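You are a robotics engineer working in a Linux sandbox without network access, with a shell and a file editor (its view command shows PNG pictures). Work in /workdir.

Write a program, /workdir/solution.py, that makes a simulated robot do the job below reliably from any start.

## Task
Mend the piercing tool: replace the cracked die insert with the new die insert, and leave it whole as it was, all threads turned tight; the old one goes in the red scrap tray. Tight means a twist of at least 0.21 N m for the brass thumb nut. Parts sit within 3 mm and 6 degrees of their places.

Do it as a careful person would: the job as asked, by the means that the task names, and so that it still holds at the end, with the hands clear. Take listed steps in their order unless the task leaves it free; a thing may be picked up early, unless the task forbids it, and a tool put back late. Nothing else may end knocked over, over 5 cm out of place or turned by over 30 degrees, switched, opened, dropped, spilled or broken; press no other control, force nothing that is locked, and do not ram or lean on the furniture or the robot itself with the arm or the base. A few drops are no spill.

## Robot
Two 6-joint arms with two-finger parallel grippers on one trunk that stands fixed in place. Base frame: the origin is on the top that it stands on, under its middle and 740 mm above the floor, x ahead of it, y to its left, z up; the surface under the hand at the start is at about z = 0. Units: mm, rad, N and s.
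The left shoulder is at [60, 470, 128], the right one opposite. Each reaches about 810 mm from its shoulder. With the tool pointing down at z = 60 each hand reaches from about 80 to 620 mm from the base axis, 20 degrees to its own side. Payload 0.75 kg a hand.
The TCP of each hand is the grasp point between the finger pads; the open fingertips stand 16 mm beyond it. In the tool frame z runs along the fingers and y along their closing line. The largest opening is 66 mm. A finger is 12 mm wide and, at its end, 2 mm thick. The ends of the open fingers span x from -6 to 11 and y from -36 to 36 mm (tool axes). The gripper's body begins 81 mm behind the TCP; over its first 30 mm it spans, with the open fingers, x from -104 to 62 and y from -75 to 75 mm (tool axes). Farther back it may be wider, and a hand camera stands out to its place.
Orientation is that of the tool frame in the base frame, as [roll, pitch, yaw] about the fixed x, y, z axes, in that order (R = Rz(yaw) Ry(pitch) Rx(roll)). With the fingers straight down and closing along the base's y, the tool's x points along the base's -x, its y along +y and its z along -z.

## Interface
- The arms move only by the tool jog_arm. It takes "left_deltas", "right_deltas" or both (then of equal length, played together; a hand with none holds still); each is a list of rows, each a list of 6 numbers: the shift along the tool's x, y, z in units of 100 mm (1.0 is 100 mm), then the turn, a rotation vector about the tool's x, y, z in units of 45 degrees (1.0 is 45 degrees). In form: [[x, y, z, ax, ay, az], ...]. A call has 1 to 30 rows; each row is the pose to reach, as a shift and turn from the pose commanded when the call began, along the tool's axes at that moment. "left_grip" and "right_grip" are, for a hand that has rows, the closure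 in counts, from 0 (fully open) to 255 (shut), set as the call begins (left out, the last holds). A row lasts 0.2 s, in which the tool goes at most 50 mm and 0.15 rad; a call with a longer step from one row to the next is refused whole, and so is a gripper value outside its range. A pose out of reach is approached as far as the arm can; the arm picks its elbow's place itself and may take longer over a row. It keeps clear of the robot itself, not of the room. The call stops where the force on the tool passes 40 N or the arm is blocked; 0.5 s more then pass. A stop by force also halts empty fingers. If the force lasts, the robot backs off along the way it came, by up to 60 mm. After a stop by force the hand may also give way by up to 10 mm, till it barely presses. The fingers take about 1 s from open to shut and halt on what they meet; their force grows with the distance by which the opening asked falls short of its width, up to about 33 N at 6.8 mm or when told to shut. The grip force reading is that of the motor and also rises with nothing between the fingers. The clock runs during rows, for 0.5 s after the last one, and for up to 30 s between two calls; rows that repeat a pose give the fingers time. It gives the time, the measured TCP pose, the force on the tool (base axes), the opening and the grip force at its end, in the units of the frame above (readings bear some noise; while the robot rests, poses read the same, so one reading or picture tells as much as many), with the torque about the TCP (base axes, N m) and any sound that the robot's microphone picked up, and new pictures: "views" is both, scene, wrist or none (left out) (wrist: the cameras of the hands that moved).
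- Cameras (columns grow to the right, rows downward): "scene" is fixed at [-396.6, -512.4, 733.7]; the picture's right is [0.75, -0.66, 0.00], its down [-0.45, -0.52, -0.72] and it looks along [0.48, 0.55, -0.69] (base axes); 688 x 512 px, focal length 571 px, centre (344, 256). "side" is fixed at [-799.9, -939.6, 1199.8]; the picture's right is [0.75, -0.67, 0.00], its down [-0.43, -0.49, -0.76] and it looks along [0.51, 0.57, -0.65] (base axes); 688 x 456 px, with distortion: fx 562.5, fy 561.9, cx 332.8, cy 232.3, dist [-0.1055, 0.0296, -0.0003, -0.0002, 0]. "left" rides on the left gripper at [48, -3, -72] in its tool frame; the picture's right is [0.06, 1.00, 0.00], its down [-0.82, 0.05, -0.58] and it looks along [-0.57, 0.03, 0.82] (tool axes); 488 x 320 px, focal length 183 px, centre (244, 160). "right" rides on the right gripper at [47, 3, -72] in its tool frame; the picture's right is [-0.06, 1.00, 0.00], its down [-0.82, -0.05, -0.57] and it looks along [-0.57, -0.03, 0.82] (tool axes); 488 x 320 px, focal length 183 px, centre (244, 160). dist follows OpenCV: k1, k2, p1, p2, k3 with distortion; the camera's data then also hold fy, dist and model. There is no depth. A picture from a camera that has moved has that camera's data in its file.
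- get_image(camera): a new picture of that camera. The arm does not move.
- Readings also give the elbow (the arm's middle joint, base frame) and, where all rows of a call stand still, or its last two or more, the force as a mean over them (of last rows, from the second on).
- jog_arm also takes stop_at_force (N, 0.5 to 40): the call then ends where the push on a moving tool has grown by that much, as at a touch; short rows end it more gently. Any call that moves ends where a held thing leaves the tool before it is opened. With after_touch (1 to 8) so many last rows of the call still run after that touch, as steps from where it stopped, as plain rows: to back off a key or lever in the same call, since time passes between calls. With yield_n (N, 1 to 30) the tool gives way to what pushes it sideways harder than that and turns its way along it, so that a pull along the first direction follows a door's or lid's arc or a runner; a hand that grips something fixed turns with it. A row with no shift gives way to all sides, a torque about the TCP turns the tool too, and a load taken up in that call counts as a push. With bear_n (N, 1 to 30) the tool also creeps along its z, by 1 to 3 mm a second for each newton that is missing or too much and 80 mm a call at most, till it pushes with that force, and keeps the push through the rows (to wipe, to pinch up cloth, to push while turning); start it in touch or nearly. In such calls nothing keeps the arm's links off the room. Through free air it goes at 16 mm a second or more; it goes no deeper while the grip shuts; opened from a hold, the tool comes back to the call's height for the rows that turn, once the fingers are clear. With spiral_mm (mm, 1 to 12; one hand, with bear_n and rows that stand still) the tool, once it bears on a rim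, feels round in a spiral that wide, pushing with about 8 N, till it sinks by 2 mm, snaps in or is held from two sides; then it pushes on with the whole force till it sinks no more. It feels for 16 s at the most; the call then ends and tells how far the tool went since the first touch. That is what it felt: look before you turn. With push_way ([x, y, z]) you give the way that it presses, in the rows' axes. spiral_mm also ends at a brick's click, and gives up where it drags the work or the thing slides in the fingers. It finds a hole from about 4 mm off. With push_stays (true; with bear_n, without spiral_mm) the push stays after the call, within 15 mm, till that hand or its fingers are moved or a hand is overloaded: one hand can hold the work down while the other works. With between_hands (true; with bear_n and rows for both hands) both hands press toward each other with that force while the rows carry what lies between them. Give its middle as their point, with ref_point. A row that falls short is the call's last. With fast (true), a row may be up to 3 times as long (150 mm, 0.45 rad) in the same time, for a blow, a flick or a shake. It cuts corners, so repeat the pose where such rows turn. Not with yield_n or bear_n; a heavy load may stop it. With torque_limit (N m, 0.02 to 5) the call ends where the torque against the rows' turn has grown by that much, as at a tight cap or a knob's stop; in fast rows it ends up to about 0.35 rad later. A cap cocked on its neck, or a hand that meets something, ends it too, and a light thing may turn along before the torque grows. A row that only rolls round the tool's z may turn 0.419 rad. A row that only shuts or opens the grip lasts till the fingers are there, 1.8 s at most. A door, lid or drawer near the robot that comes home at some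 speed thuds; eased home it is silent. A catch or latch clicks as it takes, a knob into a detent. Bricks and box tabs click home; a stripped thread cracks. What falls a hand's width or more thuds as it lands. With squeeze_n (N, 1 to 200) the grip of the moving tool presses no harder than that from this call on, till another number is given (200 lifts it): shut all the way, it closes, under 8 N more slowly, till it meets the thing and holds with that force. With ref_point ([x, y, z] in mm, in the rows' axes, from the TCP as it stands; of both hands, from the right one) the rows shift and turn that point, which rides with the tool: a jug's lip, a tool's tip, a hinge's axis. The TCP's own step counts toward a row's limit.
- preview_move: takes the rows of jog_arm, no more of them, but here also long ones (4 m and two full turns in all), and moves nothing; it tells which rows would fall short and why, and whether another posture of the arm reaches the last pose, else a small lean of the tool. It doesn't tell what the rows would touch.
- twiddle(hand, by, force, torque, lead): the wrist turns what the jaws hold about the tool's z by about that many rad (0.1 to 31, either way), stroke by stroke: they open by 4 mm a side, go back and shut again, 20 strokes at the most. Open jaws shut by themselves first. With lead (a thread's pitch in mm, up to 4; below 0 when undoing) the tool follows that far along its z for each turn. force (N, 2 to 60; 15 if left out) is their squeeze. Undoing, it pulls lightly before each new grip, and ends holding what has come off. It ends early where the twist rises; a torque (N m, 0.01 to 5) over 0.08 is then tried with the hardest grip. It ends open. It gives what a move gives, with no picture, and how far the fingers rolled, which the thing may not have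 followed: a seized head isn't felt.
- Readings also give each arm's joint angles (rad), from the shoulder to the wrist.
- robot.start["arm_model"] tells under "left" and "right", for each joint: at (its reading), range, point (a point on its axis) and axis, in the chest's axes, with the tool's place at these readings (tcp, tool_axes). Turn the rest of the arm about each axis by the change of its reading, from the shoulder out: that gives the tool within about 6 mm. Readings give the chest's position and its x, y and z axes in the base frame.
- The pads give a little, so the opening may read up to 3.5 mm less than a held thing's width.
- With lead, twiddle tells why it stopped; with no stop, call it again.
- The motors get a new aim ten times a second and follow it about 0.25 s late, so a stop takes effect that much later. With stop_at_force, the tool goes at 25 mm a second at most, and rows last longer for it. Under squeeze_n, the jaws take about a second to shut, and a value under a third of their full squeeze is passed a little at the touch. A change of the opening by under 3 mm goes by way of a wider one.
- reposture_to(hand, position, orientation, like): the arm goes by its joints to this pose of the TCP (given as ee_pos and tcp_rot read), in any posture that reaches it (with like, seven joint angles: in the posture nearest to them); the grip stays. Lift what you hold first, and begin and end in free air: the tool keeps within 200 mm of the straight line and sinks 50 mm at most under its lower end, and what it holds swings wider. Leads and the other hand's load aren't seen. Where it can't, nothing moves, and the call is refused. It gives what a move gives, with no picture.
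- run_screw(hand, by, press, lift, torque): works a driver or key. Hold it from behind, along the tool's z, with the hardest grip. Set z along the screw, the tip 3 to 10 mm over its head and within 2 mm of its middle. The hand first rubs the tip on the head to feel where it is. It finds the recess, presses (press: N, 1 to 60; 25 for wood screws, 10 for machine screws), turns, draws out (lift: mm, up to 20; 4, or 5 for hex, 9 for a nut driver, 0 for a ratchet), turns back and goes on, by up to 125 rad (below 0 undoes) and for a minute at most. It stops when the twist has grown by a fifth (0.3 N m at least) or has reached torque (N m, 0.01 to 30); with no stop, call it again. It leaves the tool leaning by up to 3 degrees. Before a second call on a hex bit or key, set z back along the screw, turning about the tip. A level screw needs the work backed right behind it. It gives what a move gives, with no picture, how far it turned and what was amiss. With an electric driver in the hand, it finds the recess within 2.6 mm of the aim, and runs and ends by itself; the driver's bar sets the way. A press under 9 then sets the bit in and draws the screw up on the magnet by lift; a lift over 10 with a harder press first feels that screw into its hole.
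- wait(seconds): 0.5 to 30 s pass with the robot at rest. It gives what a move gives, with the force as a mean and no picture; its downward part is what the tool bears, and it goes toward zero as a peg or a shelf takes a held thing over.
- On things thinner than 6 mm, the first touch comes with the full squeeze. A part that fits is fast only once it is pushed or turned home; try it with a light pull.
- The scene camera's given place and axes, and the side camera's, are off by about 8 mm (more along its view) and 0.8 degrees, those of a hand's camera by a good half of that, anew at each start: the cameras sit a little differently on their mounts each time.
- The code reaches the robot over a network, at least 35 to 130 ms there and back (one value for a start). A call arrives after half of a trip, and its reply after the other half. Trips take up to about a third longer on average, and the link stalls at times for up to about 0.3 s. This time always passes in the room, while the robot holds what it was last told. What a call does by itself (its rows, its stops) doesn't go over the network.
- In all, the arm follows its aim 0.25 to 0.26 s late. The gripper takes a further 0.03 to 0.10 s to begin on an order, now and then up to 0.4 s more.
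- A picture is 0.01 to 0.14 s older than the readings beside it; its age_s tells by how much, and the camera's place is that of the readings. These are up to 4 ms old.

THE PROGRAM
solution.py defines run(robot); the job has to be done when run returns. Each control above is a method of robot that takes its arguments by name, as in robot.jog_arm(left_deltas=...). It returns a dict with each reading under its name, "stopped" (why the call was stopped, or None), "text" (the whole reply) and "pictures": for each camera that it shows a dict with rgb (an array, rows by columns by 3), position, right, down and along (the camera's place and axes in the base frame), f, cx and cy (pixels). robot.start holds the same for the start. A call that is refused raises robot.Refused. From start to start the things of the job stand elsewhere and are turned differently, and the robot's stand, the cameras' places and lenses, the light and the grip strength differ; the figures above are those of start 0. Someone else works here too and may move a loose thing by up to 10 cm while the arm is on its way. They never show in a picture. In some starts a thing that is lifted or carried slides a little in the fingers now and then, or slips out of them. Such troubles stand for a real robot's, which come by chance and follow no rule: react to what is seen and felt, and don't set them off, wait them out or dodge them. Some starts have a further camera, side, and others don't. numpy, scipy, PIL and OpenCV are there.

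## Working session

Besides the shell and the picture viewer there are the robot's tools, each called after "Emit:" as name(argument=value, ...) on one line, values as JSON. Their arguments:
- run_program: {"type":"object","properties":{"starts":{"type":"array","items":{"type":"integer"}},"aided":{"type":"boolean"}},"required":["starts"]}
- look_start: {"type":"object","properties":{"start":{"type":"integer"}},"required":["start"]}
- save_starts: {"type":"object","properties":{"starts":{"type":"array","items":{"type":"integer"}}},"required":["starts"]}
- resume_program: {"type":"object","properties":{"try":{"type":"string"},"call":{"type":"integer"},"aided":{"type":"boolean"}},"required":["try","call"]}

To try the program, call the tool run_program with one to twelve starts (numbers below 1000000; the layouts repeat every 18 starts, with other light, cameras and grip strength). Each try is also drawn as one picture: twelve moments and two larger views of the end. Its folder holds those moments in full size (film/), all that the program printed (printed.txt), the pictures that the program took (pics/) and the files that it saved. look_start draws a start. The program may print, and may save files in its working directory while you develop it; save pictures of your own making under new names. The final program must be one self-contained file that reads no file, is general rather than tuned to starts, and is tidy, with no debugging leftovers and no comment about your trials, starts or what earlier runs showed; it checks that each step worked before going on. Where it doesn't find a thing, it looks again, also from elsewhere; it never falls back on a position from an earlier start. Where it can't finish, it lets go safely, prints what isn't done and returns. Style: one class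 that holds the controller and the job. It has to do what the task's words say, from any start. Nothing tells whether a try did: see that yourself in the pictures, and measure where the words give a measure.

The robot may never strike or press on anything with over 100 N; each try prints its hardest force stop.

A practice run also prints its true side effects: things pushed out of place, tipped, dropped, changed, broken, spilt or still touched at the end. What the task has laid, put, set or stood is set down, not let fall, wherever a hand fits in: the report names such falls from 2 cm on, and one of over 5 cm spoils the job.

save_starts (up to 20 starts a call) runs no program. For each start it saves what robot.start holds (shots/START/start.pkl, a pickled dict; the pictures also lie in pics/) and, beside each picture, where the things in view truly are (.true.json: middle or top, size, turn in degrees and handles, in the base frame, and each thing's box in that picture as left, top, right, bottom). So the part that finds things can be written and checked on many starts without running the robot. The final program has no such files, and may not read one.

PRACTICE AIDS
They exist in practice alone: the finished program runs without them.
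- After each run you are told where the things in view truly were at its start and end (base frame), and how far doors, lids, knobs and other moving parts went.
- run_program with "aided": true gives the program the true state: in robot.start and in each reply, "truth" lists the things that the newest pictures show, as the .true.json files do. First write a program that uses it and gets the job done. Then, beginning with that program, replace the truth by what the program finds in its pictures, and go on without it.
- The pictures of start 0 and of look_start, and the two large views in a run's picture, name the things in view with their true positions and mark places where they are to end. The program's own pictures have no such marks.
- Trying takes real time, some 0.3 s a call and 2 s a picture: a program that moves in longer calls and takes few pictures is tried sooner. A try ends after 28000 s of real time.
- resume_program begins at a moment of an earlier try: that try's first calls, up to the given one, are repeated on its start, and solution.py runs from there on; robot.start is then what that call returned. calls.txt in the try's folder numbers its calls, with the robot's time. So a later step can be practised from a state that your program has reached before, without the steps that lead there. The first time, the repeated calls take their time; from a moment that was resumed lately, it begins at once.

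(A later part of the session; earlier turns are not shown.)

```bash
cd /workdir; cat src/j_job.py
```

```text
    # ------------------------------------------------------------ handling parts

    def best_place(self, arm, part, in_hand, host):
        """The best of the poses in which a part may be put on a host, and the length of its lead there."""
        if host is self.tool:
            seat = raised(part.seat, THREAD * (part.shape is NUT))
            places = [host.T @ seat @ flat(0, 0, 0, turn * DEG) for turn in part.fits]
        elif host is self.holder:
            places = [host.T @ flat(0, 0, 5, turn * DEG) for turn in range(0, 360, 30)]
        else:
            places = [host.T @ flat(x, 0, 4, turn * DEG) for x in (0, -20, 20) for turn in range(0, 360, 45)]
        lead = 0 if host is self.tray else part.lead
        merit = self.comfort(arm, places @ inv(in_hand), self.balls(width_in(part, in_hand) + PLAY, part, in_hand),
                             (part, host), (0, max(lead + 10, 25) if lead else 40))
        return Record(merit=merit.max(), T=places[merit.argmax()], lead=lead)

    def best_spot(self, arm, hand_over):
        """The best free spot on the table for the load, as near to upright as it can be set down."""
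        part, in_hand = arm.load, arm.load.in_hand
        opening, turn = width_in(part, in_hand) + PLAY, np.arctan2(in_hand[1, 0], -in_hand[1, 1]) / DEG
        spots = self.tool.T @ [flat(x, y, 0, yaw * DEG) for x in range(-150, 151, 25) for y in range(-195, 196, 15)
                               for yaw in range(0, 360, 90) if abs(x) > 110 or abs(y) > 70]
        for tilt in (0, 90, -90, 180)[part is self.punch:]:
            places = spots @ grounded(part.shape, -tilt * DEG * in_hand[1, :3])
            merit = self.comfort(arm, places @ inv(in_hand), self.balls(opening, part, in_hand), (part,), (0, 40))
            if merit.max() > 0:
                places, merit = places[merit > 0], merit[merit > 0]
                if hand_over:
                    leans = [lean for lean in RIGHTING_LEANS if 0 < abs(tilt) - abs(lean) < 60] or [0]
                    grasps = [grasp_on(part, places[0], turn + half, lean) for half in (0, 180) for lean in leans]
                    ahead = np.max([[self.comfort(one, places @ grasp, self.balls(opening), (part,), (0, 40))
                                     for one in self.arms] for grasp in grasps], 0)
                    merit = (merit + (ahead.max(0) if tilt else ahead.min(0))) / 2
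                merit -= 0.08 * norm((places - self.tool.T @ part.seat)[:, :2, 3])
                return Record(merit=merit.max(), T=places[merit.argmax()], lead=0)
        return Record(merit=-1)

    def best_grasp(self, part, host):
        """The arm and grasp that suit both where the part is and where it is to go, or else where it is."""
        T, offers = self.place_of(part), []
        turns, leans = (part.grasps, (0,)) if part.host else (sorted({0, 90, 180, 270, *part.grasps}), LEANS)
        for arm, turn in itertools.product(self.arms, turns):
            plumb = inv(grasp_on(part, np.eye(4), turn, 0))
            width = width_in(part, plumb)
            there = self.best_place(arm, part, plumb, host).merit if host else 1
            for lean in leans:
                grasp, key = grasp_on(part, T, turn, lean), (arm.name, turn, lean)
                merit = self.comfort(arm, [T @ grasp], self.balls(width + PLAY), (part, part.host), (0, 25))[0]
                cost = (2 * arm.resting + 15 * part.tried.count(key) + 20 * (turn not in part.grasps)
                        + 4 * abs(wrap(lean, 90)) ** 0.4 + 200 * abs(T @ grasp)[2, 1]
                        + (32 + 15 * len(part.tried)) * ((abs(lean) + 35) // 90))
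                if merit > 0 and width < WIDE_OPEN - 8:
                    offers.append(Record(merit=merit + there - cost, arm=arm, grasp=grasp, width=width, key=key,
                                         direct=there > 0 and not lean and turn in part.grasps))
        if not offers:
            raise RuntimeError("no hand can get at the %s" % part.name)
        return max(offers, key=lambda offer: offer.merit)

    def above(self, arm, T, height):
        """The pose that high over T, or as high as the arm reaches."""
        poses = np.array([raised(T, h) for h in np.linspace(height, 0, 12)])
        return poses[np.argmax(posture(arm.chain, poses, GRIPPER).spare > 4)]

    def pick(self, part, offer):
        arm, grasp = offer.arm, offer.grasp
        self.use(arm)
        for height in (45, 22):
            before = self.place_of(part)
            if height == 45:
                self.travel(arm, self.above(arm, before @ grasp, height))
            else:
                self.move(arm, raised(before @ grasp, height), opening=offer.width + PLAY)
            view = self.look(arm)
            if not part.seated:
                part.sure = self.measure(view, part)
                if not part.sure or norm((part.T - before)[:2, 3]) > 15:
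                    raise InterruptedError("the %s isn't where it was" % part.name)
        part.T = self.place_of(part)
        goal = part.T @ grasp
        part.tried.append(offer.key)
        self.move(arm, raised(goal, 4), step=6)
        self.settle(arm, goal)
        if norm((goal - self.tcp(arm))[:3, 3]) > 4:
            raise InterruptedError("the hand doesn't get down to the %s" % part.name)
        self.grip(arm, 0)
        if abs(arm.opening + 1 - offer.width) > 4:
            part.sure, part.fallen = part.seated, not part.seated
            raise InterruptedError("the fingers missed the %s" % part.name)
        part.in_hand = inv(grasp)
        part.in_hand[[0, 2], 3] = (inv(self.tcp(arm)) @ part.T)[[0, 2], 3]
        self.set_seated(part, False)
        self.take_load(arm, part)
        self.lift(arm, part.lead if part.T[2, 3] > 20 or part.host is self.holder else 0)

    def lift(self, arm, lead):
        part, start = arm.load, self.tcp(arm)
        for height in np.arange(9, lead + 10, 8) if lead else ():
            if self.push(arm, raised(start, height), 1, 4.5) > 6.8:
                self.push(arm, start, -1, 2)
                self.let_go(arm)
                part.engaged = PITCH * (part.host is self.tool)
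                raise InterruptedError("the %s sticks" % part.name)
        part.host = None
        self.move(arm, self.above(arm, start, lead + 22 if lead else 42))
        self.inspect(arm)

    def let_go(self, arm):
        part = arm.load
        self.take_load(arm, None)
        self.relax(arm)
        self.grip(arm, arm.opening + PLAY)
        self.move(arm, self.above(arm, self.tcp(arm), 42))

    def put(self, arm, host, hand_over=False):
        part = arm.load
        for _ in range(3):
            place = self.best_place(arm, part, part.in_hand, host) if host else self.best_spot(arm, hand_over)
            if place.merit < 0:
                raise InterruptedError("there is no room to put the %s" % part.name)
            self.travel(arm, self.above(arm, place.T @ inv(part.in_hand), place.lead + 22 if place.lead else 42))
            view = self.inspect(arm)
            if host in (None, self.tool):
                break
            before = host.T
            if not self.measure(view, host):
                self.locate(host)
            elif norm((host.T - before)[:2, 3]) < 6:
                place.T = host.T @ inv(before) @ place.T
                break
        else:
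            raise InterruptedError("the %s keeps moving" % host.name)
        if place.lead:
            self.mate(arm, host, inv(host.T) @ place.T)
        else:
            self.set_down(arm, place.T)
        part.host = host
        self.let_go(arm)
        part.T = squared(part.T, 1)
        part.fallen = part.T[2, 2] < 0.5
        if not self.measure(self.look(arm), part):
            part.sure, part.fallen = False, True

    def park(self, arm):
        """Put the load where it can be grasped anew."""
        part = arm.load
        stands = part is self.punch and self.best_place(arm, part, part.in_hand, self.holder).merit > 0
        self.put(arm, self.holder if stands else None, True)

    def set_down(self, arm, place):
        goal = place @ inv(arm.load.in_hand)
        self.move(arm, raised(goal, 8))
        for depth in (1, 4.5, 8, 11.5):
            self.move(arm, raised(goal, -depth), step=2.5, touching=True)
            if (self.tcp(arm) - goal)[2, 3] + depth > 1.8:
                return

    def mate(self, arm, host, seat):
        """Line the load up over its pins by sight, and lower it in steps, lightly, till it sits."""
        part = arm.load
        pins = np.outer(part.pins, (1, 0, 0))

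        def hand(height, offset):
            return host.T @ seat @ pose(offset + height * UP) @ inv(part.in_hand)

        def misses():
            return apply(inv(host.T @ seat) @ self.place_of(part), pins) - pins

        for offset in np.r_[np.zeros((2, 3)), 1.2 * ROUND[::4]]:
            for gap in (13, 7):
                self.move(arm, hand(part.lead + gap, offset), step=4)
                view = self.inspect(arm)
                if host is not self.tool:
                    self.measure(view, host)
            for gap in (4.5, 3.5, 2.8, 2.2, 1.8):
                self.move(arm, hand(part.lead + gap, offset), step=2)
                if norm((misses() - offset)[:, :2]).max() < 0.55:
                    break
            start = raised(self.tcp(arm), -misses()[:, 2].mean())
            outward = unit((start[:3, 3] - arm.shoulder) * (1, 1, 0))
            start = shifted(start, outward * (outward @ (hand(0, offset) - start)[:3, 3]))
            for height in (*np.arange(part.lead - 4, 0, -5), -3):
                entering = height == part.lead - 4
                self.push(arm, raised(start, height), -1, 1.8 - min(height, 0), (1.4,) if entering else (1.4, 2.2, 2.2))
                if entering and len(pins) > 1:
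                    self.inspect(arm)
                if misses()[:, 2].max() > max(height, 0) + 2.3:
                    break
            else:
                return
            self.move(arm, raised(self.tcp(arm), part.lead + 4 - misses()[:, 2].min()), step=3, touching=True)
        raise InterruptedError("the %s doesn't go into its place" % part.name)

    def recover(self):
        """After a mishap: put down what a hand still holds, or else open it and draw it back."""
        for arm in self.arms:
            if not arm.resting:
                if not arm.load:
                    self.grip(arm, arm.opening + PLAY)
                hand = self.tcp(arm)
                self.move(arm, self.above(arm, hand, np.clip(125 - hand[2, 3], 5, 42)))
                if arm.load:
                    self.park(arm)

    def find_again(self, part):
        self.locate(part)
        part.host = None
        if part.T[2, 2] > 0.99:
            if norm((part.T - self.tool.T @ part.seat)[:2, 3]) < 4:
                part.host = self.tool
            elif (np.abs(apply(inv(self.tray.T), part.T[:3, 3])) < (72, 52, 10)).all():
                part.host = self.tray
        part.engaged = PITCH * (part.host is self.tool)

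    def bring(self, part, host):
        """Take a part to a host, or to the table; where no grasp will do for both ends, grasp it anew on the way."""
        for _ in range(6):
            if not part.sure:
                self.find_again(part)
            if part.host is host is self.tray:
                return
            if part.shape is NUT and part.engaged > 0:
                self.screw(part, -1)
            offer = self.best_grasp(part, self.holder if part is self.punch and part.fallen else host)
            self.pick(part, offer)
            if offer.direct:
                self.put(offer.arm, host)
            else:
                self.park(offer.arm)
            if part.sure and not part.fallen and part.host is host:
                self.set_seated(part, host is self.tool and part.shape is not NUT)
                part.tried.clear()
                return
        raise InterruptedError("the %s didn't get to its place" % part.name)

    # ------------------------------------------------------------ turning the nuts

    def best_strokes(self, nut):
        """The arm and the range of its wrist's turns that best reach round a nut."""
        turns, offers = np.arange(-150, 151, 15) * DEG, []
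        for arm in self.arms:
            merit = self.comfort(arm, [self.at_nut(arm, nut, 0, turn) for turn in turns], self.balls(NUT_OPENING),
                                 (nut, self.tool), (0, 25))
            offers += [(merit[first:last + 1].min() + 0.5 * (last - first), arm, turns[first], turns[last])
                       for first in range(len(turns)) for last in range(first + 6, min(first + 18, len(turns)))
                       if merit[first:last + 1].min() > 0]
        if not offers:
            raise RuntimeError("no hand can turn the %s" % nut.name)
        return max(offers, key=lambda offer: offer[0])[1:]

    def at_nut(self, arm, nut, height, turn):
        x, y, z = apply(self.tool.T, nut.seat[:3, 3])
        return hand_at(x, y, z + height + nut.grip, np.arctan2(arm.shoulder[1] - y, arm.shoulder[0] - x) + turn)

    def gauge_nut(self, arm, nut):
        """Correct how far a nut has risen above its seat by what the open hand's camera sees."""
        nut.T = self.tool.T @ raised(nut.seat, nut.rise)
        view = self.look(arm)
        T = inv(view.T) @ nut.T
        found = fit(view, NUT, T, T, (0.2, 0.2, 3, 0.002, 0.002, 0.002), self.blockers(view, nut))
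        view.measured = found
        nut.rise += found.change[2] * (found.score > 0.6)

    def screw(self, nut, way):
        """Turn a nut, stroke by stroke, down till it is tight (way 1) or up till it is free (way -1)."""
        arm, low, high = self.best_strokes(nut)
        first, turned = high if way > 0 else low, 0.0
        self.use(arm)
        self.travel(arm, self.above(arm, self.at_nut(arm, nut, nut.rise, first), 42))
        self.look(arm)
        self.set_seated(nut, False)
        self.move(arm, self.at_nut(arm, nut, nut.rise + 5, first), step=6, opening=NUT_OPENING)
        while turned < 2.5 * THREAD:
            self.gauge_nut(arm, nut)
            if way < 0 and nut.engaged < 0 and nut.rise > THREAD - 0.8:
                nut.rise, nut.T = THREAD, self.tool.T @ raised(nut.seat, THREAD)
                break
            self.settle(arm, self.at_nut(arm, nut, nut.rise, first))
            self.grip(arm, 0)
            if way > 0 and nut.rise > THREAD - 0.8:
                self.move(arm, raised(self.tcp(arm), -1.5), touching=True)
            step, angle = (0.07, min(high - low - 0.8, 2)) if way > 0 and nut.rise < 1.6 else (0.35, high - low)
            snug = self.roll(arm, way * angle, way * angle * PITCH / (2 * np.pi), step,
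                             torque_limit=0.18 if way > 0 else 1.5)["stopped"]
            self.set_seated(nut, way > 0 and snug and nut.rise < 2 and self.tighten(arm))
            self.relax(arm)
            self.grip(arm, NUT_OPENING)
            if nut.seated:
                break
            back = self.wrist_turn(arm, self.tcp(arm)) - first
            self.roll(arm, back)
            nut.rise = np.clip(nut.rise + back * PITCH / (2 * np.pi), 0, THREAD)
            turned += angle * PITCH / (2 * np.pi)
            nut.engaged += way * angle * PITCH / (2 * np.pi)
        else:
            raise RuntimeError("the %s doesn't turn %s" % (nut.name, "tight" if way > 0 else "free"))
        self.move(arm, self.above(arm, self.tcp(arm), 42))

    def tighten(self, arm):
        """Turn on in small steps till the twist is well above what counts as tight."""
        for _ in range(32):
            self.roll(arm, 0.025)
            if arm.twist > TIGHT:
                return True
        return False

    # ------------------------------------------------------------ the job

    def steps(self):
        yield "find the tool, the tray, the holder and the new insert", self.survey
        yield "take the punch out", self.bring, self.punch, self.holder
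        for nut in self.nuts:
            yield "take off the " + nut.name, self.bring, nut, None
        yield "take the stripper plate off", self.bring, self.plate, None
        yield "put the cracked insert in the scrap tray", self.bring, self.old, self.tray
        for part in (self.new, self.plate, *self.nuts, self.punch):
            yield "fit the " + part.name, self.bring, part, self.tool
            if part.shape is NUT:
                yield "tighten the " + part.name, self.screw, part, 1
        yield "draw the hands back", self.withdraw

    def withdraw(self):
        for arm in self.arms:
            self.rest(arm)

    def persist(self, step, *arguments):
        """Do a step; where it fails, put things right and try it again."""
        for attempt in range(8):
            try:
                if attempt:
                    self.recover()
                return step(*arguments)
            except (InterruptedError, self.robot.Refused) as trouble:
                print("Trying again: %s." % trouble)
        raise RuntimeError("a step keeps failing")

    def work(self):
        steps = list(self.steps())
        try:
            while steps:
                self.persist(*steps[0][1:])
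                steps.pop(0)
        except RuntimeError as trouble:
            print("Stopped, because %s. Not done: %s." % (trouble, "; ".join(step[0] for step in steps)))
            for step in (self.recover, self.withdraw):
                with contextlib.suppress(RuntimeError):
                    self.persist(step)
```

```bash
cd /workdir; cat rec.py devx.py full.py drop.py; cat rep.py; cat core.py logs.py shotlib.py
```

```text
import pickle as _pk, atexit as _ae
class Rec:
    """development wrapper: logs every call and reply (pictures without pixels)"""
    def __init__(s,robot):
        s._r=robot; s.start=robot.start; s.Refused=robot.Refused; s._f=open('log.pkl','wb'); s.count=0; s._put('start',{},robot.start)
    def _put(s,name,kw,r):
        r=dict(r); r['pictures']={c:{k:v for k,v in p.items() if k!='rgb'} for c,p in r.get('pictures',{}).items()}
        _pk.dump((s.count,name,kw,r),s._f); s._f.flush()
    def __getattr__(s,name):
        def call(**kw):
            s.count+=1
            r=getattr(s._r,name)(**kw); s._put(name,kw,r); s.last=r; return r
        return call
import time as _time, traceback as _tb
np.set_printoptions(precision=1, suppress=True, linewidth=220)
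K6=np.array([1,1,1,57.3,57.3,57.3])
_log=open('dev.txt','w')
def say(*a): print(*a,file=_log,flush=True)
def P4(T): return '(%.1f %.1f %.1f | %.1f)'%(*T[:3,3],yaw_of(T)/DEG)
TN={'punch':'piercing punch','first thumb nut':'brass thumb nut','second thumb nut':'brass thumb nut','scrap tray':'red scrap tray'}
class X(Mender):
    vf=open('views.pkl','wb')
    def loc(s,T): return inv(s.tool.T)@T if s.tool.T is not None else T
    def note(s,r):
        super().note(r)
        ex=[l for l in r['text'].split('\n') if not l.startswith(('left_','right_','chest','t:','truth','left joints','right joints','stops so'))]
        if ex: say('   #',s.robot.count,ex)
        return r
    def follow(s,arm,path,*a,**k):
        super().follow(arm,path,*a,**k); say('    ',s.robot.count,'touch' if k.get('touching') else 'move',arm.name[0],len(path),P4(s.loc(path[-1])),'miss',difference(s.loc(s.tcp(arm)),s.loc(path[-1]))*K6,'Fz %.0f'%s.robot.last[arm.name+'_contact_force'][2],'o',arm.opening)
    def roll(s,arm,angle,*a,**k):
        r=super().roll(arm,angle,*a,**k); say('    ',s.robot.count,'roll %.2f'%angle,P4(s.loc(s.tcp(arm))),'twist %.2f'%arm.twist,'o',arm.opening); return r
    def look(s,arm):
        v=super().look(arm); f=getattr(v,'found',None); s.view=v
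        say('    ',s.robot.count,'look',arm.name[0],'%.2f %d'%(f.score,f.support) if f else '',v.miss*K6 if v.located else None)
        _pk.dump(dict(n=s.robot.count,hand=arm.name,T=v.T,located=v.located,mount=arm.mount,opening=arm.opening,tool=s.tool.T,tcp=s.tcp(arm),
            things={t.name:(s.place_of(t) if (t.T is not None or t.seated and s.tool.T is not None) else None,t.seated) for t in s.things},load=arm.load and arm.load.name),s.vf); s.vf.flush(); return v
    def true(s,t):
        c=[x for x in s.robot.last.get('truth',[]) if x['name']==TN.get(t.name,t.name)]
        if not c: return ''
        x=min(c,key=lambda x:norm(np.array(x['centre'])-s.place_of(t)[:3,3])); return 'TRUE %s yaw %s tilt %s'%(x['centre'],x['yaw'],x['tilt'])
    def measure(s,view,t,*a,**k):
        r=super().measure(view,t,*a,**k); f=view.measured; say('       measure',t.name,r,'%.2f %d'%(f.score,f.support),f.change*K6,P4(t.T),s.true(t)); return r
    def inspect(s,arm,*a,**k):
        v=super().inspect(arm,*a,**k); f=v.held; say('       held %.2f %d'%(f.score,f.support),f.change*K6,'at',arm.load.in_hand[:3,3],s.true(arm.load)); return v
    def gauge_nut(s,arm,nut):
        e=nut.rise; super().gauge_nut(arm,nut); h=nut.rise; f=s.view.measured; say('       nut %.2f -> %.2f  %.2f %d'%(e,h,f.score,f.support),s.true(nut)); return h
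    def spot_leaflet(s,*a):
        super().spot_leaflet(*a); say('   leaflet %.2f'%s.leaflet.merit,s.leaflet.T is not None and P4(s.leaflet.T))
    def sightings(s,view,t,*a,**k):
        r=list(super().sightings(view,t,*a,**k)); say('   sightings',t.name,['%.2f '%o.merit+P4(o.T) for o in r]); return r
    tf=open('traces.pkl','wb')
    def traces(s,view,t,near):
        t0=_time.process_time(); r=sorted(super().traces(view,t,near),key=lambda f:-f.merit)
        say('   traces',s.robot.count,t.name,'f%.0f %.0fs'%(view.f,_time.process_time()-t0),['%.2f %d '%(o.merit,o.support)+'%s t%.0f'%(apply(o.T,(0,0,t.height/2)).round(),np.arccos(o.T[2,2])/DEG) for o in r[:4]])
        _pk.dump(dict(n=s.robot.count,view=dict(image=view.image.astype('f2'),f=view.f,centre=view.centre,T=view.T,size=view.size,masked=view.masked,field=view.field),near=near,part=t.name,close=t.T is not None,
            others=[(o.name,o.T,o.sure) for o in s.others(t)],seated=[p.name for p in s.parts if p.seated]),s.tf); s.tf.flush(); return r
    def recognise(s,view,t):
        r=super().recognise(view,t); say('       recognise',t.name,r,apply(t.T,(0,0,t.height/2)),'yaw %.0f tilt %.0f'%(yaw_of(t.T)/DEG,np.arccos(np.clip(t.T[2,2],-1,1))/DEG),s.true(t)); return r
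def _trace(name):
    def f(s,*a,**k):
        say(s.robot.count,name.upper(),*[x.name if hasattr(x,'name') else x.key if hasattr(x,'key') else P4(s.loc(x)) if name in('travel','set_down') and isinstance(x,np.ndarray) else x if isinstance(x,(int,float,type(None))) else '' for x in a],'cpu %.0f'%_time.process_time())
        try: return getattr(Mender,name)(s,*a,**k)
        except Exception as e:
            if not getattr(e,'told',0): say('!!',s.robot.count,name,repr(e)); e.told=1
            raise
    setattr(X,name,f)
for _n in 'survey locate visit rest travel bring pick put mate set_down let_go screw tighten recover park'.split(): _trace(_n)
def run(robot):
    X(Rec(robot)).work()
class Y(X):
    drop=False
    def travel(s,arm,goal):
        if not (s.drop and arm.load): return super().travel(arm,goal)
        s.drop=False; a=s.tcp(arm); u=s.rng.choice([0,s.rng.uniform(0,.5),s.rng.uniform(.3,1),s.rng.uniform(.5,1)]); lean=s.rng.choice([0,0,-.5,-.7]) if u>.3 else 0
        T=shifted(a,u*(goal-a)[:3,3]*(1,1,0)); T[2,3]=max(a[2,3],goal[2,3],112)+12*(lean!=0); T2=T@pose(turn=(0,lean,0))
        if s.comfort(arm,[T2],s.present_balls(arm))[0]>112: T=T2
        elif s.comfort(arm,[T],s.present_balls(arm))[0]<105: T=goal
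        super().travel(arm,T); say('!! DROP',arm.load.name,'%.2f %.1f'%(u,lean),P4(s.loc(T)))
        s.grip(arm,66); s.grip(arm,0); s.grip(arm,0)
    def work(s):
        s.rng=np.random.default_rng(int(abs(s.robot.start['left_ee_pos'][0]*1000+s.robot.start['right_ee_pos'][1]*10)))
        for step in list(s.steps())[:7]:
            s.drop=len(step)>2
            try: s.persist(*step[1:]); say('!! OK',step[0],s.true(step[2]) if len(step)>2 else '')
            except Exception as e:
                say('!! FAIL',step[0],repr(e),_tb.format_exc() if not isinstance(e,RuntimeError) else '')
                if len(step)<3 or step[2] is s.plate or step[2] is s.old or any(a.load for a in s.arms): return
                step[2].T=flat(900,900)
def run(robot):
    Y(Rec(robot)).work()
import re,sys,glob,numpy as np
np.set_printoptions(precision=1,suppress=True,linewidth=200)
for d in sorted(glob.glob(f'/workdir/runs/{int(sys.argv[1]):03d}_*')):
    txt=open(d+'/dev.txt').read(); print('==',d[-12:],'calls',re.findall(r'^(\d+) [A-Z]',txt,re.M)[-1],[l[3:75] for l in txt.split('\n') if l.startswith('!!')])
    mates=[];slides=[];lifts=[];low=[];downs=[]
    for b in txt.split('BRING ')[1:]:
        nm=b[:3]
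        for m in b.split('MATE')[1:]:
            m=re.split('LET_GO|RECOVER',m)[0]; mates.append(nm+str(len(re.findall(r'move.*\n.*touch',m))))
        for n,sc,ch in re.findall(r'(\d+) look.*\n +held (\S+) \d+ \[(.*?)\]',b):
            c=np.array(ch.split(),float)
            if abs(c).max()>1.5 or float(sc)<.7: slides.append('%s@%s %s %s'%(nm,n,sc,c[[0,2,4]]))
        p=b.split('PUT')[0]; z=[float(m.split()[2]) for m in re.findall(r'touch.*miss \[(.*?)\]',p.split('PICK')[-1])]
        if z: lifts.append(min(z))
        for m in b.split('SET_DOWN')[1:]: downs.append(len(re.findall('touch',m.split('LET_GO')[0])))
    low=['%s %s'%(a[:7],s) for a,ok,s in re.findall(r'measure (.*?) (True|False) (\S+)',txt) if float(s)<.7]
    print('  mates',*mates,'| lifts',lifts,'| downs',downs,'| maxFz',max(abs(int(x)) for x in re.findall(r'Fz (\S+)',txt)),'| tight',[re.findall(r'roll 0.03 .* twist (\S+)',t)[-1] for t in txt.split('TIGHTEN')[1:]])
    if slides: print('  held',len(slides),*slides[:7],sep=' | ')
    if low: print('  low',low[:10])
    o=set(re.findall(r'# \d+ .*?((?:out of reach|stopped in row \d+ \(\w+ hand\): (?!the torque)|sound|heard).{0,90})',txt))
    if o: print('  ',list(o)[:4])
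import glob
_src=''.join(open(_f).read() for _f in sorted(glob.glob('/workdir/src/*.py'))); open('/tmp/all.py','w').write(_src); exec(compile(_src,'/tmp/all.py','exec'))
from logs import *
from mont import mont
def canvas(view,k=2,gam=0.7):
    im=(255*(np.clip(view.image,0,255)/255)**gam).astype('u1')[:,:,::-1]
    return cv2.resize(im,None,fx=k,fy=k,interpolation=cv2.INTER_CUBIC)
def dots(im,uv,k=2,col=(0,255,0)):
    for u,v in np.round((np.asarray(uv)+0.5)*k-0.5).astype(int):
        if 0<=u<im.shape[1] and 0<=v<im.shape[0]: im[v,u]=col
def readpose(r,h):
    T=pose(r[h+'_ee_pos']); T[:3,:3]=Rotation.from_euler('xyz',r[h+'_tcp_rot']).as_matrix(); return T
def nominal(h):
    s=1 if h=='right' else -1
    cam=pose([47.4,2.8*s,-71.7]); r=np.array([-.06*s,.998,0]); a=np.array([-.574,-.0345*s,.818])
    cam[:3,:3]=Rotation.from_matrix(np.c_[r,np.cross(a,r),a]).as_matrix(); return cam
def calib(views,h):
    M=[]
    for v in views:
        f=fit(v,finger_shape(66),inv(nominal(h)),np.eye(4),[3,3,6,.005,.005,.005],reaches=(24,16,10,6,4,2,1.5)); M.append(six(inv(nominal(h))@inv(f.T)))
    m=np.median(M,0); return nominal(h)@pose(m[:3],m[3:]),np.array(M)
def fitdims(build,P,items,keys,its=3,fitf=False):
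    """items: Records with view,T,blockers; refines dims P (dict) and the poses"""
    for it in range(its):
        H=np.zeros((len(keys)+1,)*2); g=np.zeros(len(keys)+1); sh=build(P); res=[]
        alts=[build({**P,k:P[k]+1e-4}) for k in keys]
        for o in items:
            f=fit(o.view,sh,o.T,o.T,[30,30,30,.3,.3,.3],o.blockers,reaches=(3,2,1.5)); o.T=f.T; o.score=f.score
            seen=outline(o.view,sh,o.T,o.blockers); dist,idx=cKDTree(sh.edges[:,:3]).query(seen.points); ok=dist<1e-6
            reach=3 if it<its-2 else 1.5
            off,st=find_edges(o.view,seen,reach); w=ok*seen.weight*np.clip((st-2.5)/12,0,1)/(1+(off/(0.35*reach))**2)
            d=lambda pts,T=o.T:((project(o.view,apply(T,pts))-seen.uv)*seen.normal).sum(1)/1e-4*ok
            A=np.array([d(a.edges[idx,:3]) if len(a.edges)==len(sh.edges) else 0*off for a in alts]+[((seen.uv-o.view.centre)*seen.normal).sum(1)/o.view.f*fitf]).T
            B=np.array([d(seen.points,o.T@pose(e[:3],e[3:])) for e in 1e-4*np.eye(6)]).T
            Q=np.linalg.solve(B.T@(w[:,None]*B)+1e-6*np.eye(6),B.T@(w[:,None]*np.c_[A,off])); R=np.c_[A,off]-B@Q
            H+=R[:,:-1].T@(w[:,None]*R[:,:-1]); g+=R[:,:-1].T@(w*R[:,-1]); res.append(np.median(abs(off[w>.3])))
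        H+=np.eye(len(H))*.05; step=np.linalg.solve(H,g)
        for k,s in zip(keys,step): P[k]+=s
        for o in items: o.view.f+=step[-1]
    sd=.4*np.sqrt(np.diag(np.linalg.inv(H)))
    print(' '.join(f'{k}={P[k]:.2f}({s:.2f})' for k,s in zip(keys,sd)),'f',round(items[0].view.f,2),'res',np.median(res).round(3),'scores',np.percentile([o.score for o in items],[0,10,50,100]))
    return P
def views(run,only=None):
    """hand views of a run made with devx: list of (view, call number, truth)"""
    L={e[0]:e for e in load(run)}; out=[]
    with open(rundir(run)+'/views.pkl','rb') as f:
        while True:
            try: d=pickle.load(f)
            except EOFError: break
            if only is not None and d['n'] not in only: continue
            v=make_view(pic(run,L[d['n']],d['hand'])); mask_fingers(v,d['mount'],d['opening']); v.__dict__.update(d); v.truth=L[v.n][3].get('truth'); out.append(v)
    return out
def crop(v,P,half,k=6,shape=None,T=None):
    u=project(v,np.asarray(P,float)); im=canvas(v,k)
    if shape is not None: dots(im,outline(v,shape,T).uv,k); dots(im,outline(v,shape,T).uv+1/k,k)
    im=np.pad(im,((half*k,)*2,(half*k,)*2,(0,0))); x,y=np.clip(np.round(u),0,v.size-1).astype(int)*k
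    return im[y:y+2*half*k,x:x+2*half*k]
def moved(sh,x,z): return placed(sh,flat(x,0,z))
import pickle,cv2,glob,os,re,numpy as np
np.set_printoptions(precision=2,suppress=True,linewidth=220)
def rundir(run):
    run=str(run)
    if os.path.isdir(run): return run
    a,_,b=run.partition(':')
    return glob.glob(f'/workdir/runs/{int(a):03d}_'+(f'start{b}' if b else '*'))[0]
def load(run):
    run=rundir(run); L=[]
    with open(run+'/log.pkl','rb') as f:
        while True:
            try: L.append(pickle.load(f))
            except (EOFError,pickle.UnpicklingError): break
    for cam in ('left','right','scene','side'):
        files=sorted(glob.glob(f'{run}/pics/*_{cam}.png'),key=lambda f:[int(x) for x in re.findall(r'\d+',os.path.basename(f))])
        E=[e for e in L if cam in e[3]['pictures']]
        if len(E)!=len(files): print('picture count differs',cam,len(E),len(files)); files=files[len(files)-len(E):] if len(files)>len(E) else [None]*(len(E)-len(files))+files
        for e,f in zip(E,files): e[3]['pictures'][cam]['file']=f
    return L
def pic(run,entry,cam):
    p=dict(entry[3]['pictures'][cam]); p['rgb']=cv2.imread(p['file'])[:,:,::-1].copy(); return p
from core import *
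import json
NAMES={'tool':'stripper plate','new':'new die insert','tray':'red scrap tray','leaflet':'leaflet'}
def truth(n):
    T={}
    for m in (n%18,n%18+18):
      for c in('scene','side','left','right'):
        for t in json.load(open(f'/workdir/shots/{m}/pics/000_{c}.true.json'))['things']: T[t['name']]=t
    out={k:flat(*T[v]['centre'][:2],0,T[v]['yaw']*DEG) for k,v in NAMES.items() if v in T}
    out['holder']=out['tool']@flat(200,70); return out
def start(n): return pickle.load(open(f'/workdir/shots/{n}/start.pkl','rb'))
```

```bash
cd /workdir; cat dry.py; cat t34.py; cat t35.py; cat rep2.py
```

```text
from shotlib import *
import sys,time
from multiprocessing import Pool
cv2.setNumThreads(1)
class Fake:
    class Refused(Exception): pass
    def __init__(s,n):
        s.start=start(n); s.r=dict(s.start); s.ch={h:make_chain(s.start,h) for h in('left','right')}; s.cmd={h:readpose(s.start,h) for h in s.ch}; s.q={h:s.ch[h].at.copy() for h in s.ch}; s.calls=0; s.rows=0; s.elb={h:0 for h in s.ch}
    def jog_arm(s,**k):
        h='left' if 'left_deltas' in k else 'right'; s.calls+=1; prev=s.cmd[h]; assert len(k[h+'_deltas'])<=30
        for row in np.array(k[h+'_deltas'])*ROW_UNITS:
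            c=s.cmd[h]@pose(row[:3],row[3:]); d=six(inv(prev)@c); prev=c; s.rows+=1
            assert norm(d[:3])<50 and (norm(d[3:])<.15 or norm(d[3:5])<1e-6 and abs(d[5])<.419),d
            qc=solve_joints(s.ch[h],c,s.q[h]); assert qc is not None
            assert (qc>s.ch[h].limits[:,0]).all() and (qc<s.ch[h].limits[:,1]).all(),qc
            a=s.m.arms[h=='right']; g=s.m.give(a,qc); qc=qc+g.sag; s.q[h]=np.clip(s.q[h],qc-g.band,qc+g.band); s.elb[h]=max(s.elb[h],abs(forward(s.ch[h],s.q[h])[2][2,1]))
        s.cmd[h]=c; T=forward(s.ch[h],s.q[h])[0]; r=s.r; r['text']=''
        r[h+'_ee_pos']=T[:3,3]; r[h+'_tcp_rot']=Rotation.from_matrix(T[:3,:3]).as_euler('xyz'); r[h+'_joint angles']=np.insert(s.q[h],2,0); r[h+'_moment']=[0,0,.5]
        if h+'_grip' in k: r[h+'_opening']=max(66*(1-k[h+'_grip']/255),s.m.w-1)
        r['stopped']='snug' if k.get('torque_limit',9)<1 and s.m.h<.5 else None
        return r
class D(Mender):
    w=0; looks=0
    def look(s,arm): s.looks+=1; arm.located=True; return Record(located=True)
    def measure(s,v,t,*a,**k): return True
    def inspect(s,arm,*a,**k): return s.look(arm)
    def gauge_nut(s,arm,nut): s.looks+=1; s.w=28; s.h=nut.rise; nut.T=s.tool.T@raised(nut.seat,s.h)
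    def pick(s,part,o): s.w=o.width; s.o+=' '+o.arm.name[0].upper()+':'+part.name[:3]+('' if o.direct else '/%d/%d'%o.key[1:]); super().pick(part,o)
    def set_down(s,arm,T): s.o+='(%.0f,%.0f)'%tuple((inv(s.tool.T)@T)[:2,3]); s.move(arm,T@inv(arm.load.in_hand))
    def push(s,arm,goal,*w):
        if (goal@arm.load.in_hand)[2,3]>s.floor: return super().push(arm,goal,*w)
        s.move(arm,raised(goal,3)); return 0
    floor=-9
    def mate(s,arm,host,seat): s.floor=(host.T@seat)[2,3]-1; super().mate(arm,host,seat); s.floor=-9
    def move(s,arm,*g,**k):
        P=s.path(arm,[s.tcp(arm),*g],10)
        if k.get('step',8)>=12: b=s.room(arm,P,s.present_balls(arm)); s.gap=min(s.gap,b.gap.min())
        b=s.room(arm,P,s.present_balls(arm),[t for t in s.things if t is not s.leaflet]); s.lgap=min(s.lgap,b.gap.min())
        super().move(arm,*g,**k)
    def survey(s):
        t=s.t; s.gap=s.lgap=99; s.o=''
        for k in t: getattr(s,k).T=t[k]; getattr(s,k).sure=True
        for a in s.arms: s.rest(a)
        for k in (s.tool,s.tray,s.holder,s.new): assert s.visit(k,s.arms),k.name
        for p in s.parts: p.sure=True
def job(n):
    r=Fake(n); m=r.m=D(r); r.cmd={a.name:m.commanded(a) for a in m.arms}; m.t=truth(n); t0=time.time()
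    if 'leaflet' not in m.t: m.t['leaflet']=flat(-190,5,0,95*DEG) if n%18==1 else flat(-202,42,0,101*DEG)
    m.work(); return '%2d calls %d rows %d looks %d gap %.0f %.0f elb %.0f %.0f %.0fs'%(n,r.calls,r.rows,m.looks,m.gap,m.lgap,*r.elb.values(),time.time()-t0)+m.o
if __name__=='__main__':
    N=[int(a) for a in sys.argv[1:]] or range(18)
    for o in (Pool(2).imap if len(N)>1 else map)(job,N): print(o)
from shotlib import *
from multiprocessing import Pool
cv2.setNumThreads(1)
def job(d):
    n=int(d.split('start')[1]); L=load(d); t=truth(n)['tool']; o='%d:'%n
    st=dict(L[0][3]); st['pictures']={c:pic(d,L[0],c) for c in st['pictures']}
    m=Mender(Record(start=st))
    for c in m.cameras:
      for e in [e for e in L if c in e[3]['pictures']][:2]:
        v=make_view(pic(d,e,c)); f=register(v,join(*MAST),inv(v.T),np.eye(4),CAMERA_SPREAD,reach=25)
        g=register(v,m.tool.shape,inv(v.T)@t,np.eye(4),CAMERA_SPREAD,reach=40); E=[]
        for T in (v.T,inv(f.T)):
            P=(T@g.T)[:3,3]; P=P-(P-T[:3,3])*P[2]/(P[2]-T[2,3]); E.append(norm(P-t[:3,3]))
        o+=' | %s %.2f %3d %2.0f>%2.0f'%(c[:2],f.score,f.support,*E)+('?' if g.score<.6 else ' ')
    return o
print(*Pool(2).map(job,sorted(glob.glob('runs/019*')+glob.glob('runs/02*'))),sep='\n')
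from core import *
for d in sorted(glob.glob('runs/019*')+glob.glob('runs/02*')):
    L=load(d); o=d[-2:]
    for h in ('left','right'):
        ch=make_chain(L[0][3],h); T=[];F=[];Js=[]
        for n,name,kw,r in L:
            if name=='jog_arm' and h+'_deltas' in kw:
                q=np.array(r[h+'_joint angles'])[JOINTS]; J=forward(ch,q)[1]*np.r_[[.001]*3,1,1,1][:,None]; w=np.r_[r[h+'_contact_force'],r[h+'_moment']]
                T.append(J.T@w); F.append((norm(w[:2]),q[2])); Js.append(J)
        F=np.array(F); t=np.percentile(np.abs(T),90,0); i=F[:,0].argmax()
        o+=' | tau %s Fmax %2.0f@%.2f minq3 %.2f'%(t[[1,2,4]],*F[i],F[:,1].min())
    print(o)
for q3 in (0,.1,.2,.3,.4,.5,.6,.8,1,1.3):
    q=np.array([0,1.2-q3*.5,q3,0,np.pi-1.2-q3*.5,0]); T,J,P=forward(ch,q); J=J*np.r_[[.001]*3,1,1,1][:,None]
    print(q3,'spare %.0f'%(norm(P[2]-P[1])+norm(P[4]-P[2])-norm(P[4]-P[1])),T[:3,3]-ch.points[1]*(1,1,0),norm(np.linalg.inv(J.T)[:3].T)[[1,2,4]])
import re,sys,glob
for d in sorted(glob.glob(f'/workdir/runs/{int(sys.argv[1]):03d}_*'+(sys.argv[2] if len(sys.argv)>2 else ''))):
    o='== '+d[-7:]
    for l in open(d+'/dev.txt'):
        if l.startswith('!! DROP'): o+='\n '+l[8:11].upper()
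        elif m:=re.search(r'recognise .* (True|False) \[(.*?)\] yaw \S+ tilt (\d+)(?: TRUE \[(.*?)\] yaw \S+ tilt (\d+))?',l):
            e=[float(x) for x in m[2].split()]
            o+=' [%s'%('z%.0f t%s'%(e[2],m[3]) if m[1]=='True' else 'no')
            if m[4]: t=[float(x) for x in m[4].split(',')]; o+='/z%.0f t%s d%.0f'%(t[2],m[5],((e[0]-t[0])**2+(e[1]-t[1])**2)**.5)
            o+=']'
        elif m:=re.search(r"^(\d+) PICK .*\('(\w).*', (.*), (.*)\)",l):
            if not o.endswith(('OK','FAIL')): o+=' %s:%s%s'%(m[1],m[2].upper(),m[4])
        elif l.startswith('!! OK'): o+=' OK'
        elif l.startswith('!! FAIL'): o+=' FAIL'
        elif m:=re.search(r"^!! (\d+) (\w+) (.*)",l):
            k=[v for w,v in (('slipped','slip'),('force','FORCE'),('get down','nodown'),("isn't where",'gone'),('missed','missed'),('no hand','nohand'),('no room','noroom'),('nowhere','unseen'),('steps far','STEP'),('clear way','noway'),('sticks','sticks')) if w in m[3]]
            o+=' !%s@%s'%(k[0] if k else m[3][:60],m[2][:4]) if k!=['slip'] or m[2]!='put' or not o[-3:].isupper() else ''
    print(o)
```

```bash
cd /workdir; export OMP_NUM_THREADS=1; python3 t35.py; grep -n "force" runs/021_start71/dev.txt | grep "#" | cut -c1-420 | head -4
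```

```text
36 | tau [3.69 3.65 1.42] Fmax 19@1.66 minq3 1.34 | tau [2.62 3.41 1.7 ] Fmax 19@1.59 minq3 1.13
37 | tau [2.34 3.18 1.67] Fmax 23@1.36 minq3 0.89 | tau [1.   2.33 0.95] Fmax  7@1.09 minq3 1.09
40 | tau [5.01 4.33 1.89] Fmax 22@1.46 minq3 1.17 | tau [2.55 3.59 1.69] Fmax 18@1.22 minq3 0.76
45 | tau [4.04 3.85 1.98] Fmax 22@0.90 minq3 0.81 | tau [2.76 3.85 1.37] Fmax 26@0.98 minq3 0.94
49 | tau [4.62 4.41 2.48] Fmax 30@0.95 minq3 0.90 | tau [2.5  3.33 1.34] Fmax 23@1.22 minq3 1.15
52 | tau [3.84 4.75 2.92] Fmax 31@0.87 minq3 0.52 | tau [3.74 5.09 3.05] Fmax 27@0.74 minq3 0.62
38 | tau [3.82 4.77 2.52] Fmax 23@1.06 minq3 0.91 | tau [2.69 3.38 1.47] Fmax 18@1.55 minq3 1.02
39 | tau [3.43 3.39 1.35] Fmax 13@2.08 minq3 1.07 | tau [2.76 3.36 1.24] Fmax 16@1.45 minq3 1.29
41 | tau [3.57 4.76 2.56] Fmax 24@1.38 minq3 0.94 | tau [2.75 3.42 1.43] Fmax 18@0.96 minq3 0.96
42 | tau [3.26 3.82 1.77] Fmax 20@1.70 minq3 1.36 | tau [2.49 3.34 1.5 ] Fmax 15@1.46 minq3 1.28
43 | tau [3.4  4.02 1.54] Fmax 21@1.67 minq3 1.32 | tau [2.78 3.21 1.44] Fmax 23@1.68 minq3 1.29
44 | tau [4.17 4.25 2.02] Fmax 23@1.48 minq3 0.87 | tau [2.63 3.26 1.34] Fmax 23@1.67 minq3 1.27
46 | tau [4.18 4.46 2.22] Fmax 18@1.01 minq3 0.94 | tau [2.95 3.89 1.5 ] Fmax 27@0.94 minq3 0.94
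51 | tau [3.32 3.95 1.76] Fmax 21@1.35 minq3 1.20 | tau [2.86 4.15 2.28] Fmax 17@1.16 minq3 1.06
70 | tau [3.96 4.63 3.09] Fmax 33@0.83 minq3 0.55 | tau [4.98 5.28 2.72] Fmax 19@1.16 minq3 0.74
47 | tau [2.46 3.37 1.58] Fmax 19@1.63 minq3 1.12 | tau [3.21 3.53 1.82] Fmax 33@0.81 minq3 0.70
48 | tau [2.46 4.85 2.58] Fmax 28@0.57 minq3 0.53 | tau [2.5  4.32 2.11] Fmax 28@1.34 minq3 0.98
50 | tau [3.33 3.23 1.63] Fmax 22@0.68 minq3 0.68 | tau [2.73 3.74 2.17] Fmax 29@0.41 minq3 0.29
55 | tau [3.31 3.92 1.99] Fmax 28@1.39 minq3 0.87 | tau [2.07 4.38 1.56] Fmax 15@1.41 minq3 1.12
56 | tau [3.57 4.15 2.79] Fmax 33@0.56 minq3 0.27 | tau [3.34 4.34 1.87] Fmax 26@1.16 minq3 0.97
59 | tau [4.09 4.68 2.48] Fmax 32@0.99 minq3 0.81 | tau [2.2  3.16 1.17] Fmax 17@1.42 minq3 0.69
63 | tau [3.6  4.98 3.31] Fmax 30@0.54 minq3 0.49 | tau [3.72 3.49 1.53] Fmax 24@1.02 minq3 0.86
71 | tau [4.69 5.47 3.  ] Fmax 34@0.56 minq3 0.35 | tau [2.18 2.8  1.12] Fmax 19@1.21 minq3 1.15
0 spare 3 [580.93  -0.03  90.12] [16.8  33.76 17.13]
0.1 spare 1 [582.97  -0.03  91.  ] [34.16 68.9  34.82]
0.2 spare 0 [583.56  -0.03  91.47] [ 786.58 1588.51  801.94]
0.3 spare 1 [582.7   -0.03  91.53] [31.44 63.41 32.05]
0.4 spare 3 [580.37  -0.03  91.18] [16.12 32.39 16.44]
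0.5 spare 7 [576.59  -0.03  90.43] [10.91 21.79 11.13]
0.6 spare 12 [571.38  -0.03  89.27] [ 8.31 16.45  8.47]
0.8 spare 27 [556.67  -0.03  85.74] [ 5.75 11.09  5.87]
1 spare 48 [536.41  -0.03  80.64] [4.54 8.43 4.63]
1.3 spare 90 [496.04  -0.03  70.16] [3.66 6.29 3.73]
773:   # 542 ['stopped in row 7 (left hand): the force on the tool passed its limit at 40 N (the readings are from after the stop); the commanded pose is now the measured one']
780:   # 544 ['stopped in row 5 (left hand): the force on the tool passed its limit at 40 N (the readings are from after the stop); the commanded pose is now the measured one']
787:   # 546 ['stopped in row 4 (left hand): the force on the tool passed its limit at 40 N (the readings are from after the stop); the commanded pose is now the measured one']
794:   # 548 ['stopped in row 6 (left hand): the force on the tool passed its limit at 40 N (the readings are from after the stop); the commanded pose is now the measured one']
```

```bash
cd /workdir; grep -c "out of reach" runs/020*/dev.txt | tr '\n' ' '; echo; grep -h -o "out of reach.\{0,200\}" runs/021*/dev.txt | head -3; for r in 019_start37 020_start38 020_start46; do grep -B7 -m1 "slipped" runs/$r/dev.txt | cut -c1-170; echo; done
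```

```text
runs/020_start38/dev.txt:0 runs/020_start39/dev.txt:0 runs/020_start41/dev.txt:0 runs/020_start42/dev.txt:0 runs/020_start43/dev.txt:0 runs/020_start44/dev.txt:0 runs/020_start46/dev.txt:0 runs/020_start51/dev.txt:0 runs/020_start70/dev.txt:0 
out of reach, approached as far as the arm can: row 6 (row 6: the arm would meet the robot's body; short by 5.0 mm and 0.052 rad)"]
out of reach, approached as far as the arm can: row 1 (row 1: the arm would meet the robot's body; short by 7.0 mm and 0.0 rad)"]
out of reach, approached as far as the arm can: row 5 (row 5: the arm would meet the robot's body; short by 5.0 mm and 0.017 rad)"]
     189 look l 0.91 236 [-0.1  0.3 -0.3 -0.3 -0.1 -0.3]
       measure first thumb nut True 0.83 80 [-0.1  0.1 -0.3  0.   0.  -0. ] (119.5 -2.9 66.9 | 90.8) TRUE [120.0, -5.0, 74.0] yaw 73.0 tilt 0
     190 move l 4 (-54.7 0.3 89.4 | 30.0) miss [-0.2  0.3 -1.9  0.1 -0.4 -0.1] Fz -4 o 41.8
     191 move l 1 (-54.7 0.3 85.4 | 30.0) miss [-0.4  0.5  0.3  0.1  0.2  0.1] Fz -2 o 41.8
     193 touch l 5 (-54.9 -0.3 93.6 | 30.1) miss [ 0.3  0.3 -7.4 -0.1 -0.1  0.1] Fz -24 o 29.0
     194 touch l 17 (-54.9 -0.3 93.6 | 30.1) miss [ 0.3  0.3 -7.3  0.3 -0.4  0.3] Fz -5 o 29.0
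   # 195 ['stopped in row 9 (left hand): the held thing left the tool; the commanded pose is now the measured one']
!! 195 pick InterruptedError('the first thumb nut slipped out of the fingers')

     248 touch l 6 (55.4 -0.5 94.4 | 0.0) miss [-0.8  0.   1.5 -0.1  0.2 -0. ] Fz -8 o 27.0
     249 move l 3 (55.4 -0.5 114.4 | 0.0) miss [-0.3  0.2  2.  -0.1  0.3 -0.1] Fz -6 o 27.0
     250 look l 0.81 330 [ 0.2 -0.5  0.6  0.   0.1  0.1]
       held 0.97 67 [-0.2  0.1 -0.1  0.  -0.1 -0. ] at [ 0.1  0.1 17.8] TRUE [180.0, 5.0, 106.0] yaw -157.0 tilt 0
250 PUT left None False cpu 46
250 TRAVEL left (74.9 -90.1 59.8 | 90.0) cpu 47
   # 251 ['stopped in row 16 (left hand): the held thing left the tool; the commanded pose is now the measured one']
!! 251 travel InterruptedError('the second thumb nut slipped out of the fingers')

       measure stripper plate True 0.96 218 [ 0.3  0.1  0.2 -0.  -0.2  0. ] (87.0 102.0 0.3 | 91.1) TRUE [92.0, 100.0, 6.0] yaw -90.0 tilt 0
     325 move l 4 (151.3 89.7 40.5 | -0.1) miss [-1.4  1.3 -0.2  0.  -0.1 -0.3] Fz -2 o 49.8
     326 look l 0.87 180 [-0.8  1.5  0.1  0.3 -0.7 -0. ]
       measure stripper plate True 0.91 205 [-0.   0.   0.  -0.  -0.2 -0.1] (87.0 101.9 0.4 | 91.0) TRUE [92.0, 100.0, 6.0] yaw -90.0 tilt 0
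     327 move l 4 (151.3 89.7 22.5 | -0.1) miss [-0.9  1.1  0.3 -0.1  0.1  0. ] Fz 0 o 49.8
     328 move l 2 (151.3 89.7 18.5 | -0.1) miss [-0.1 -0.1 -1.   0.1 -0.1  0.1] Fz -0 o 49.8
   # 330 ['stopped in row 12 (left hand): the held thing left the tool; the commanded pose is now the measured one']
!! 330 pick InterruptedError('the stripper plate slipped out of the fingers')
```

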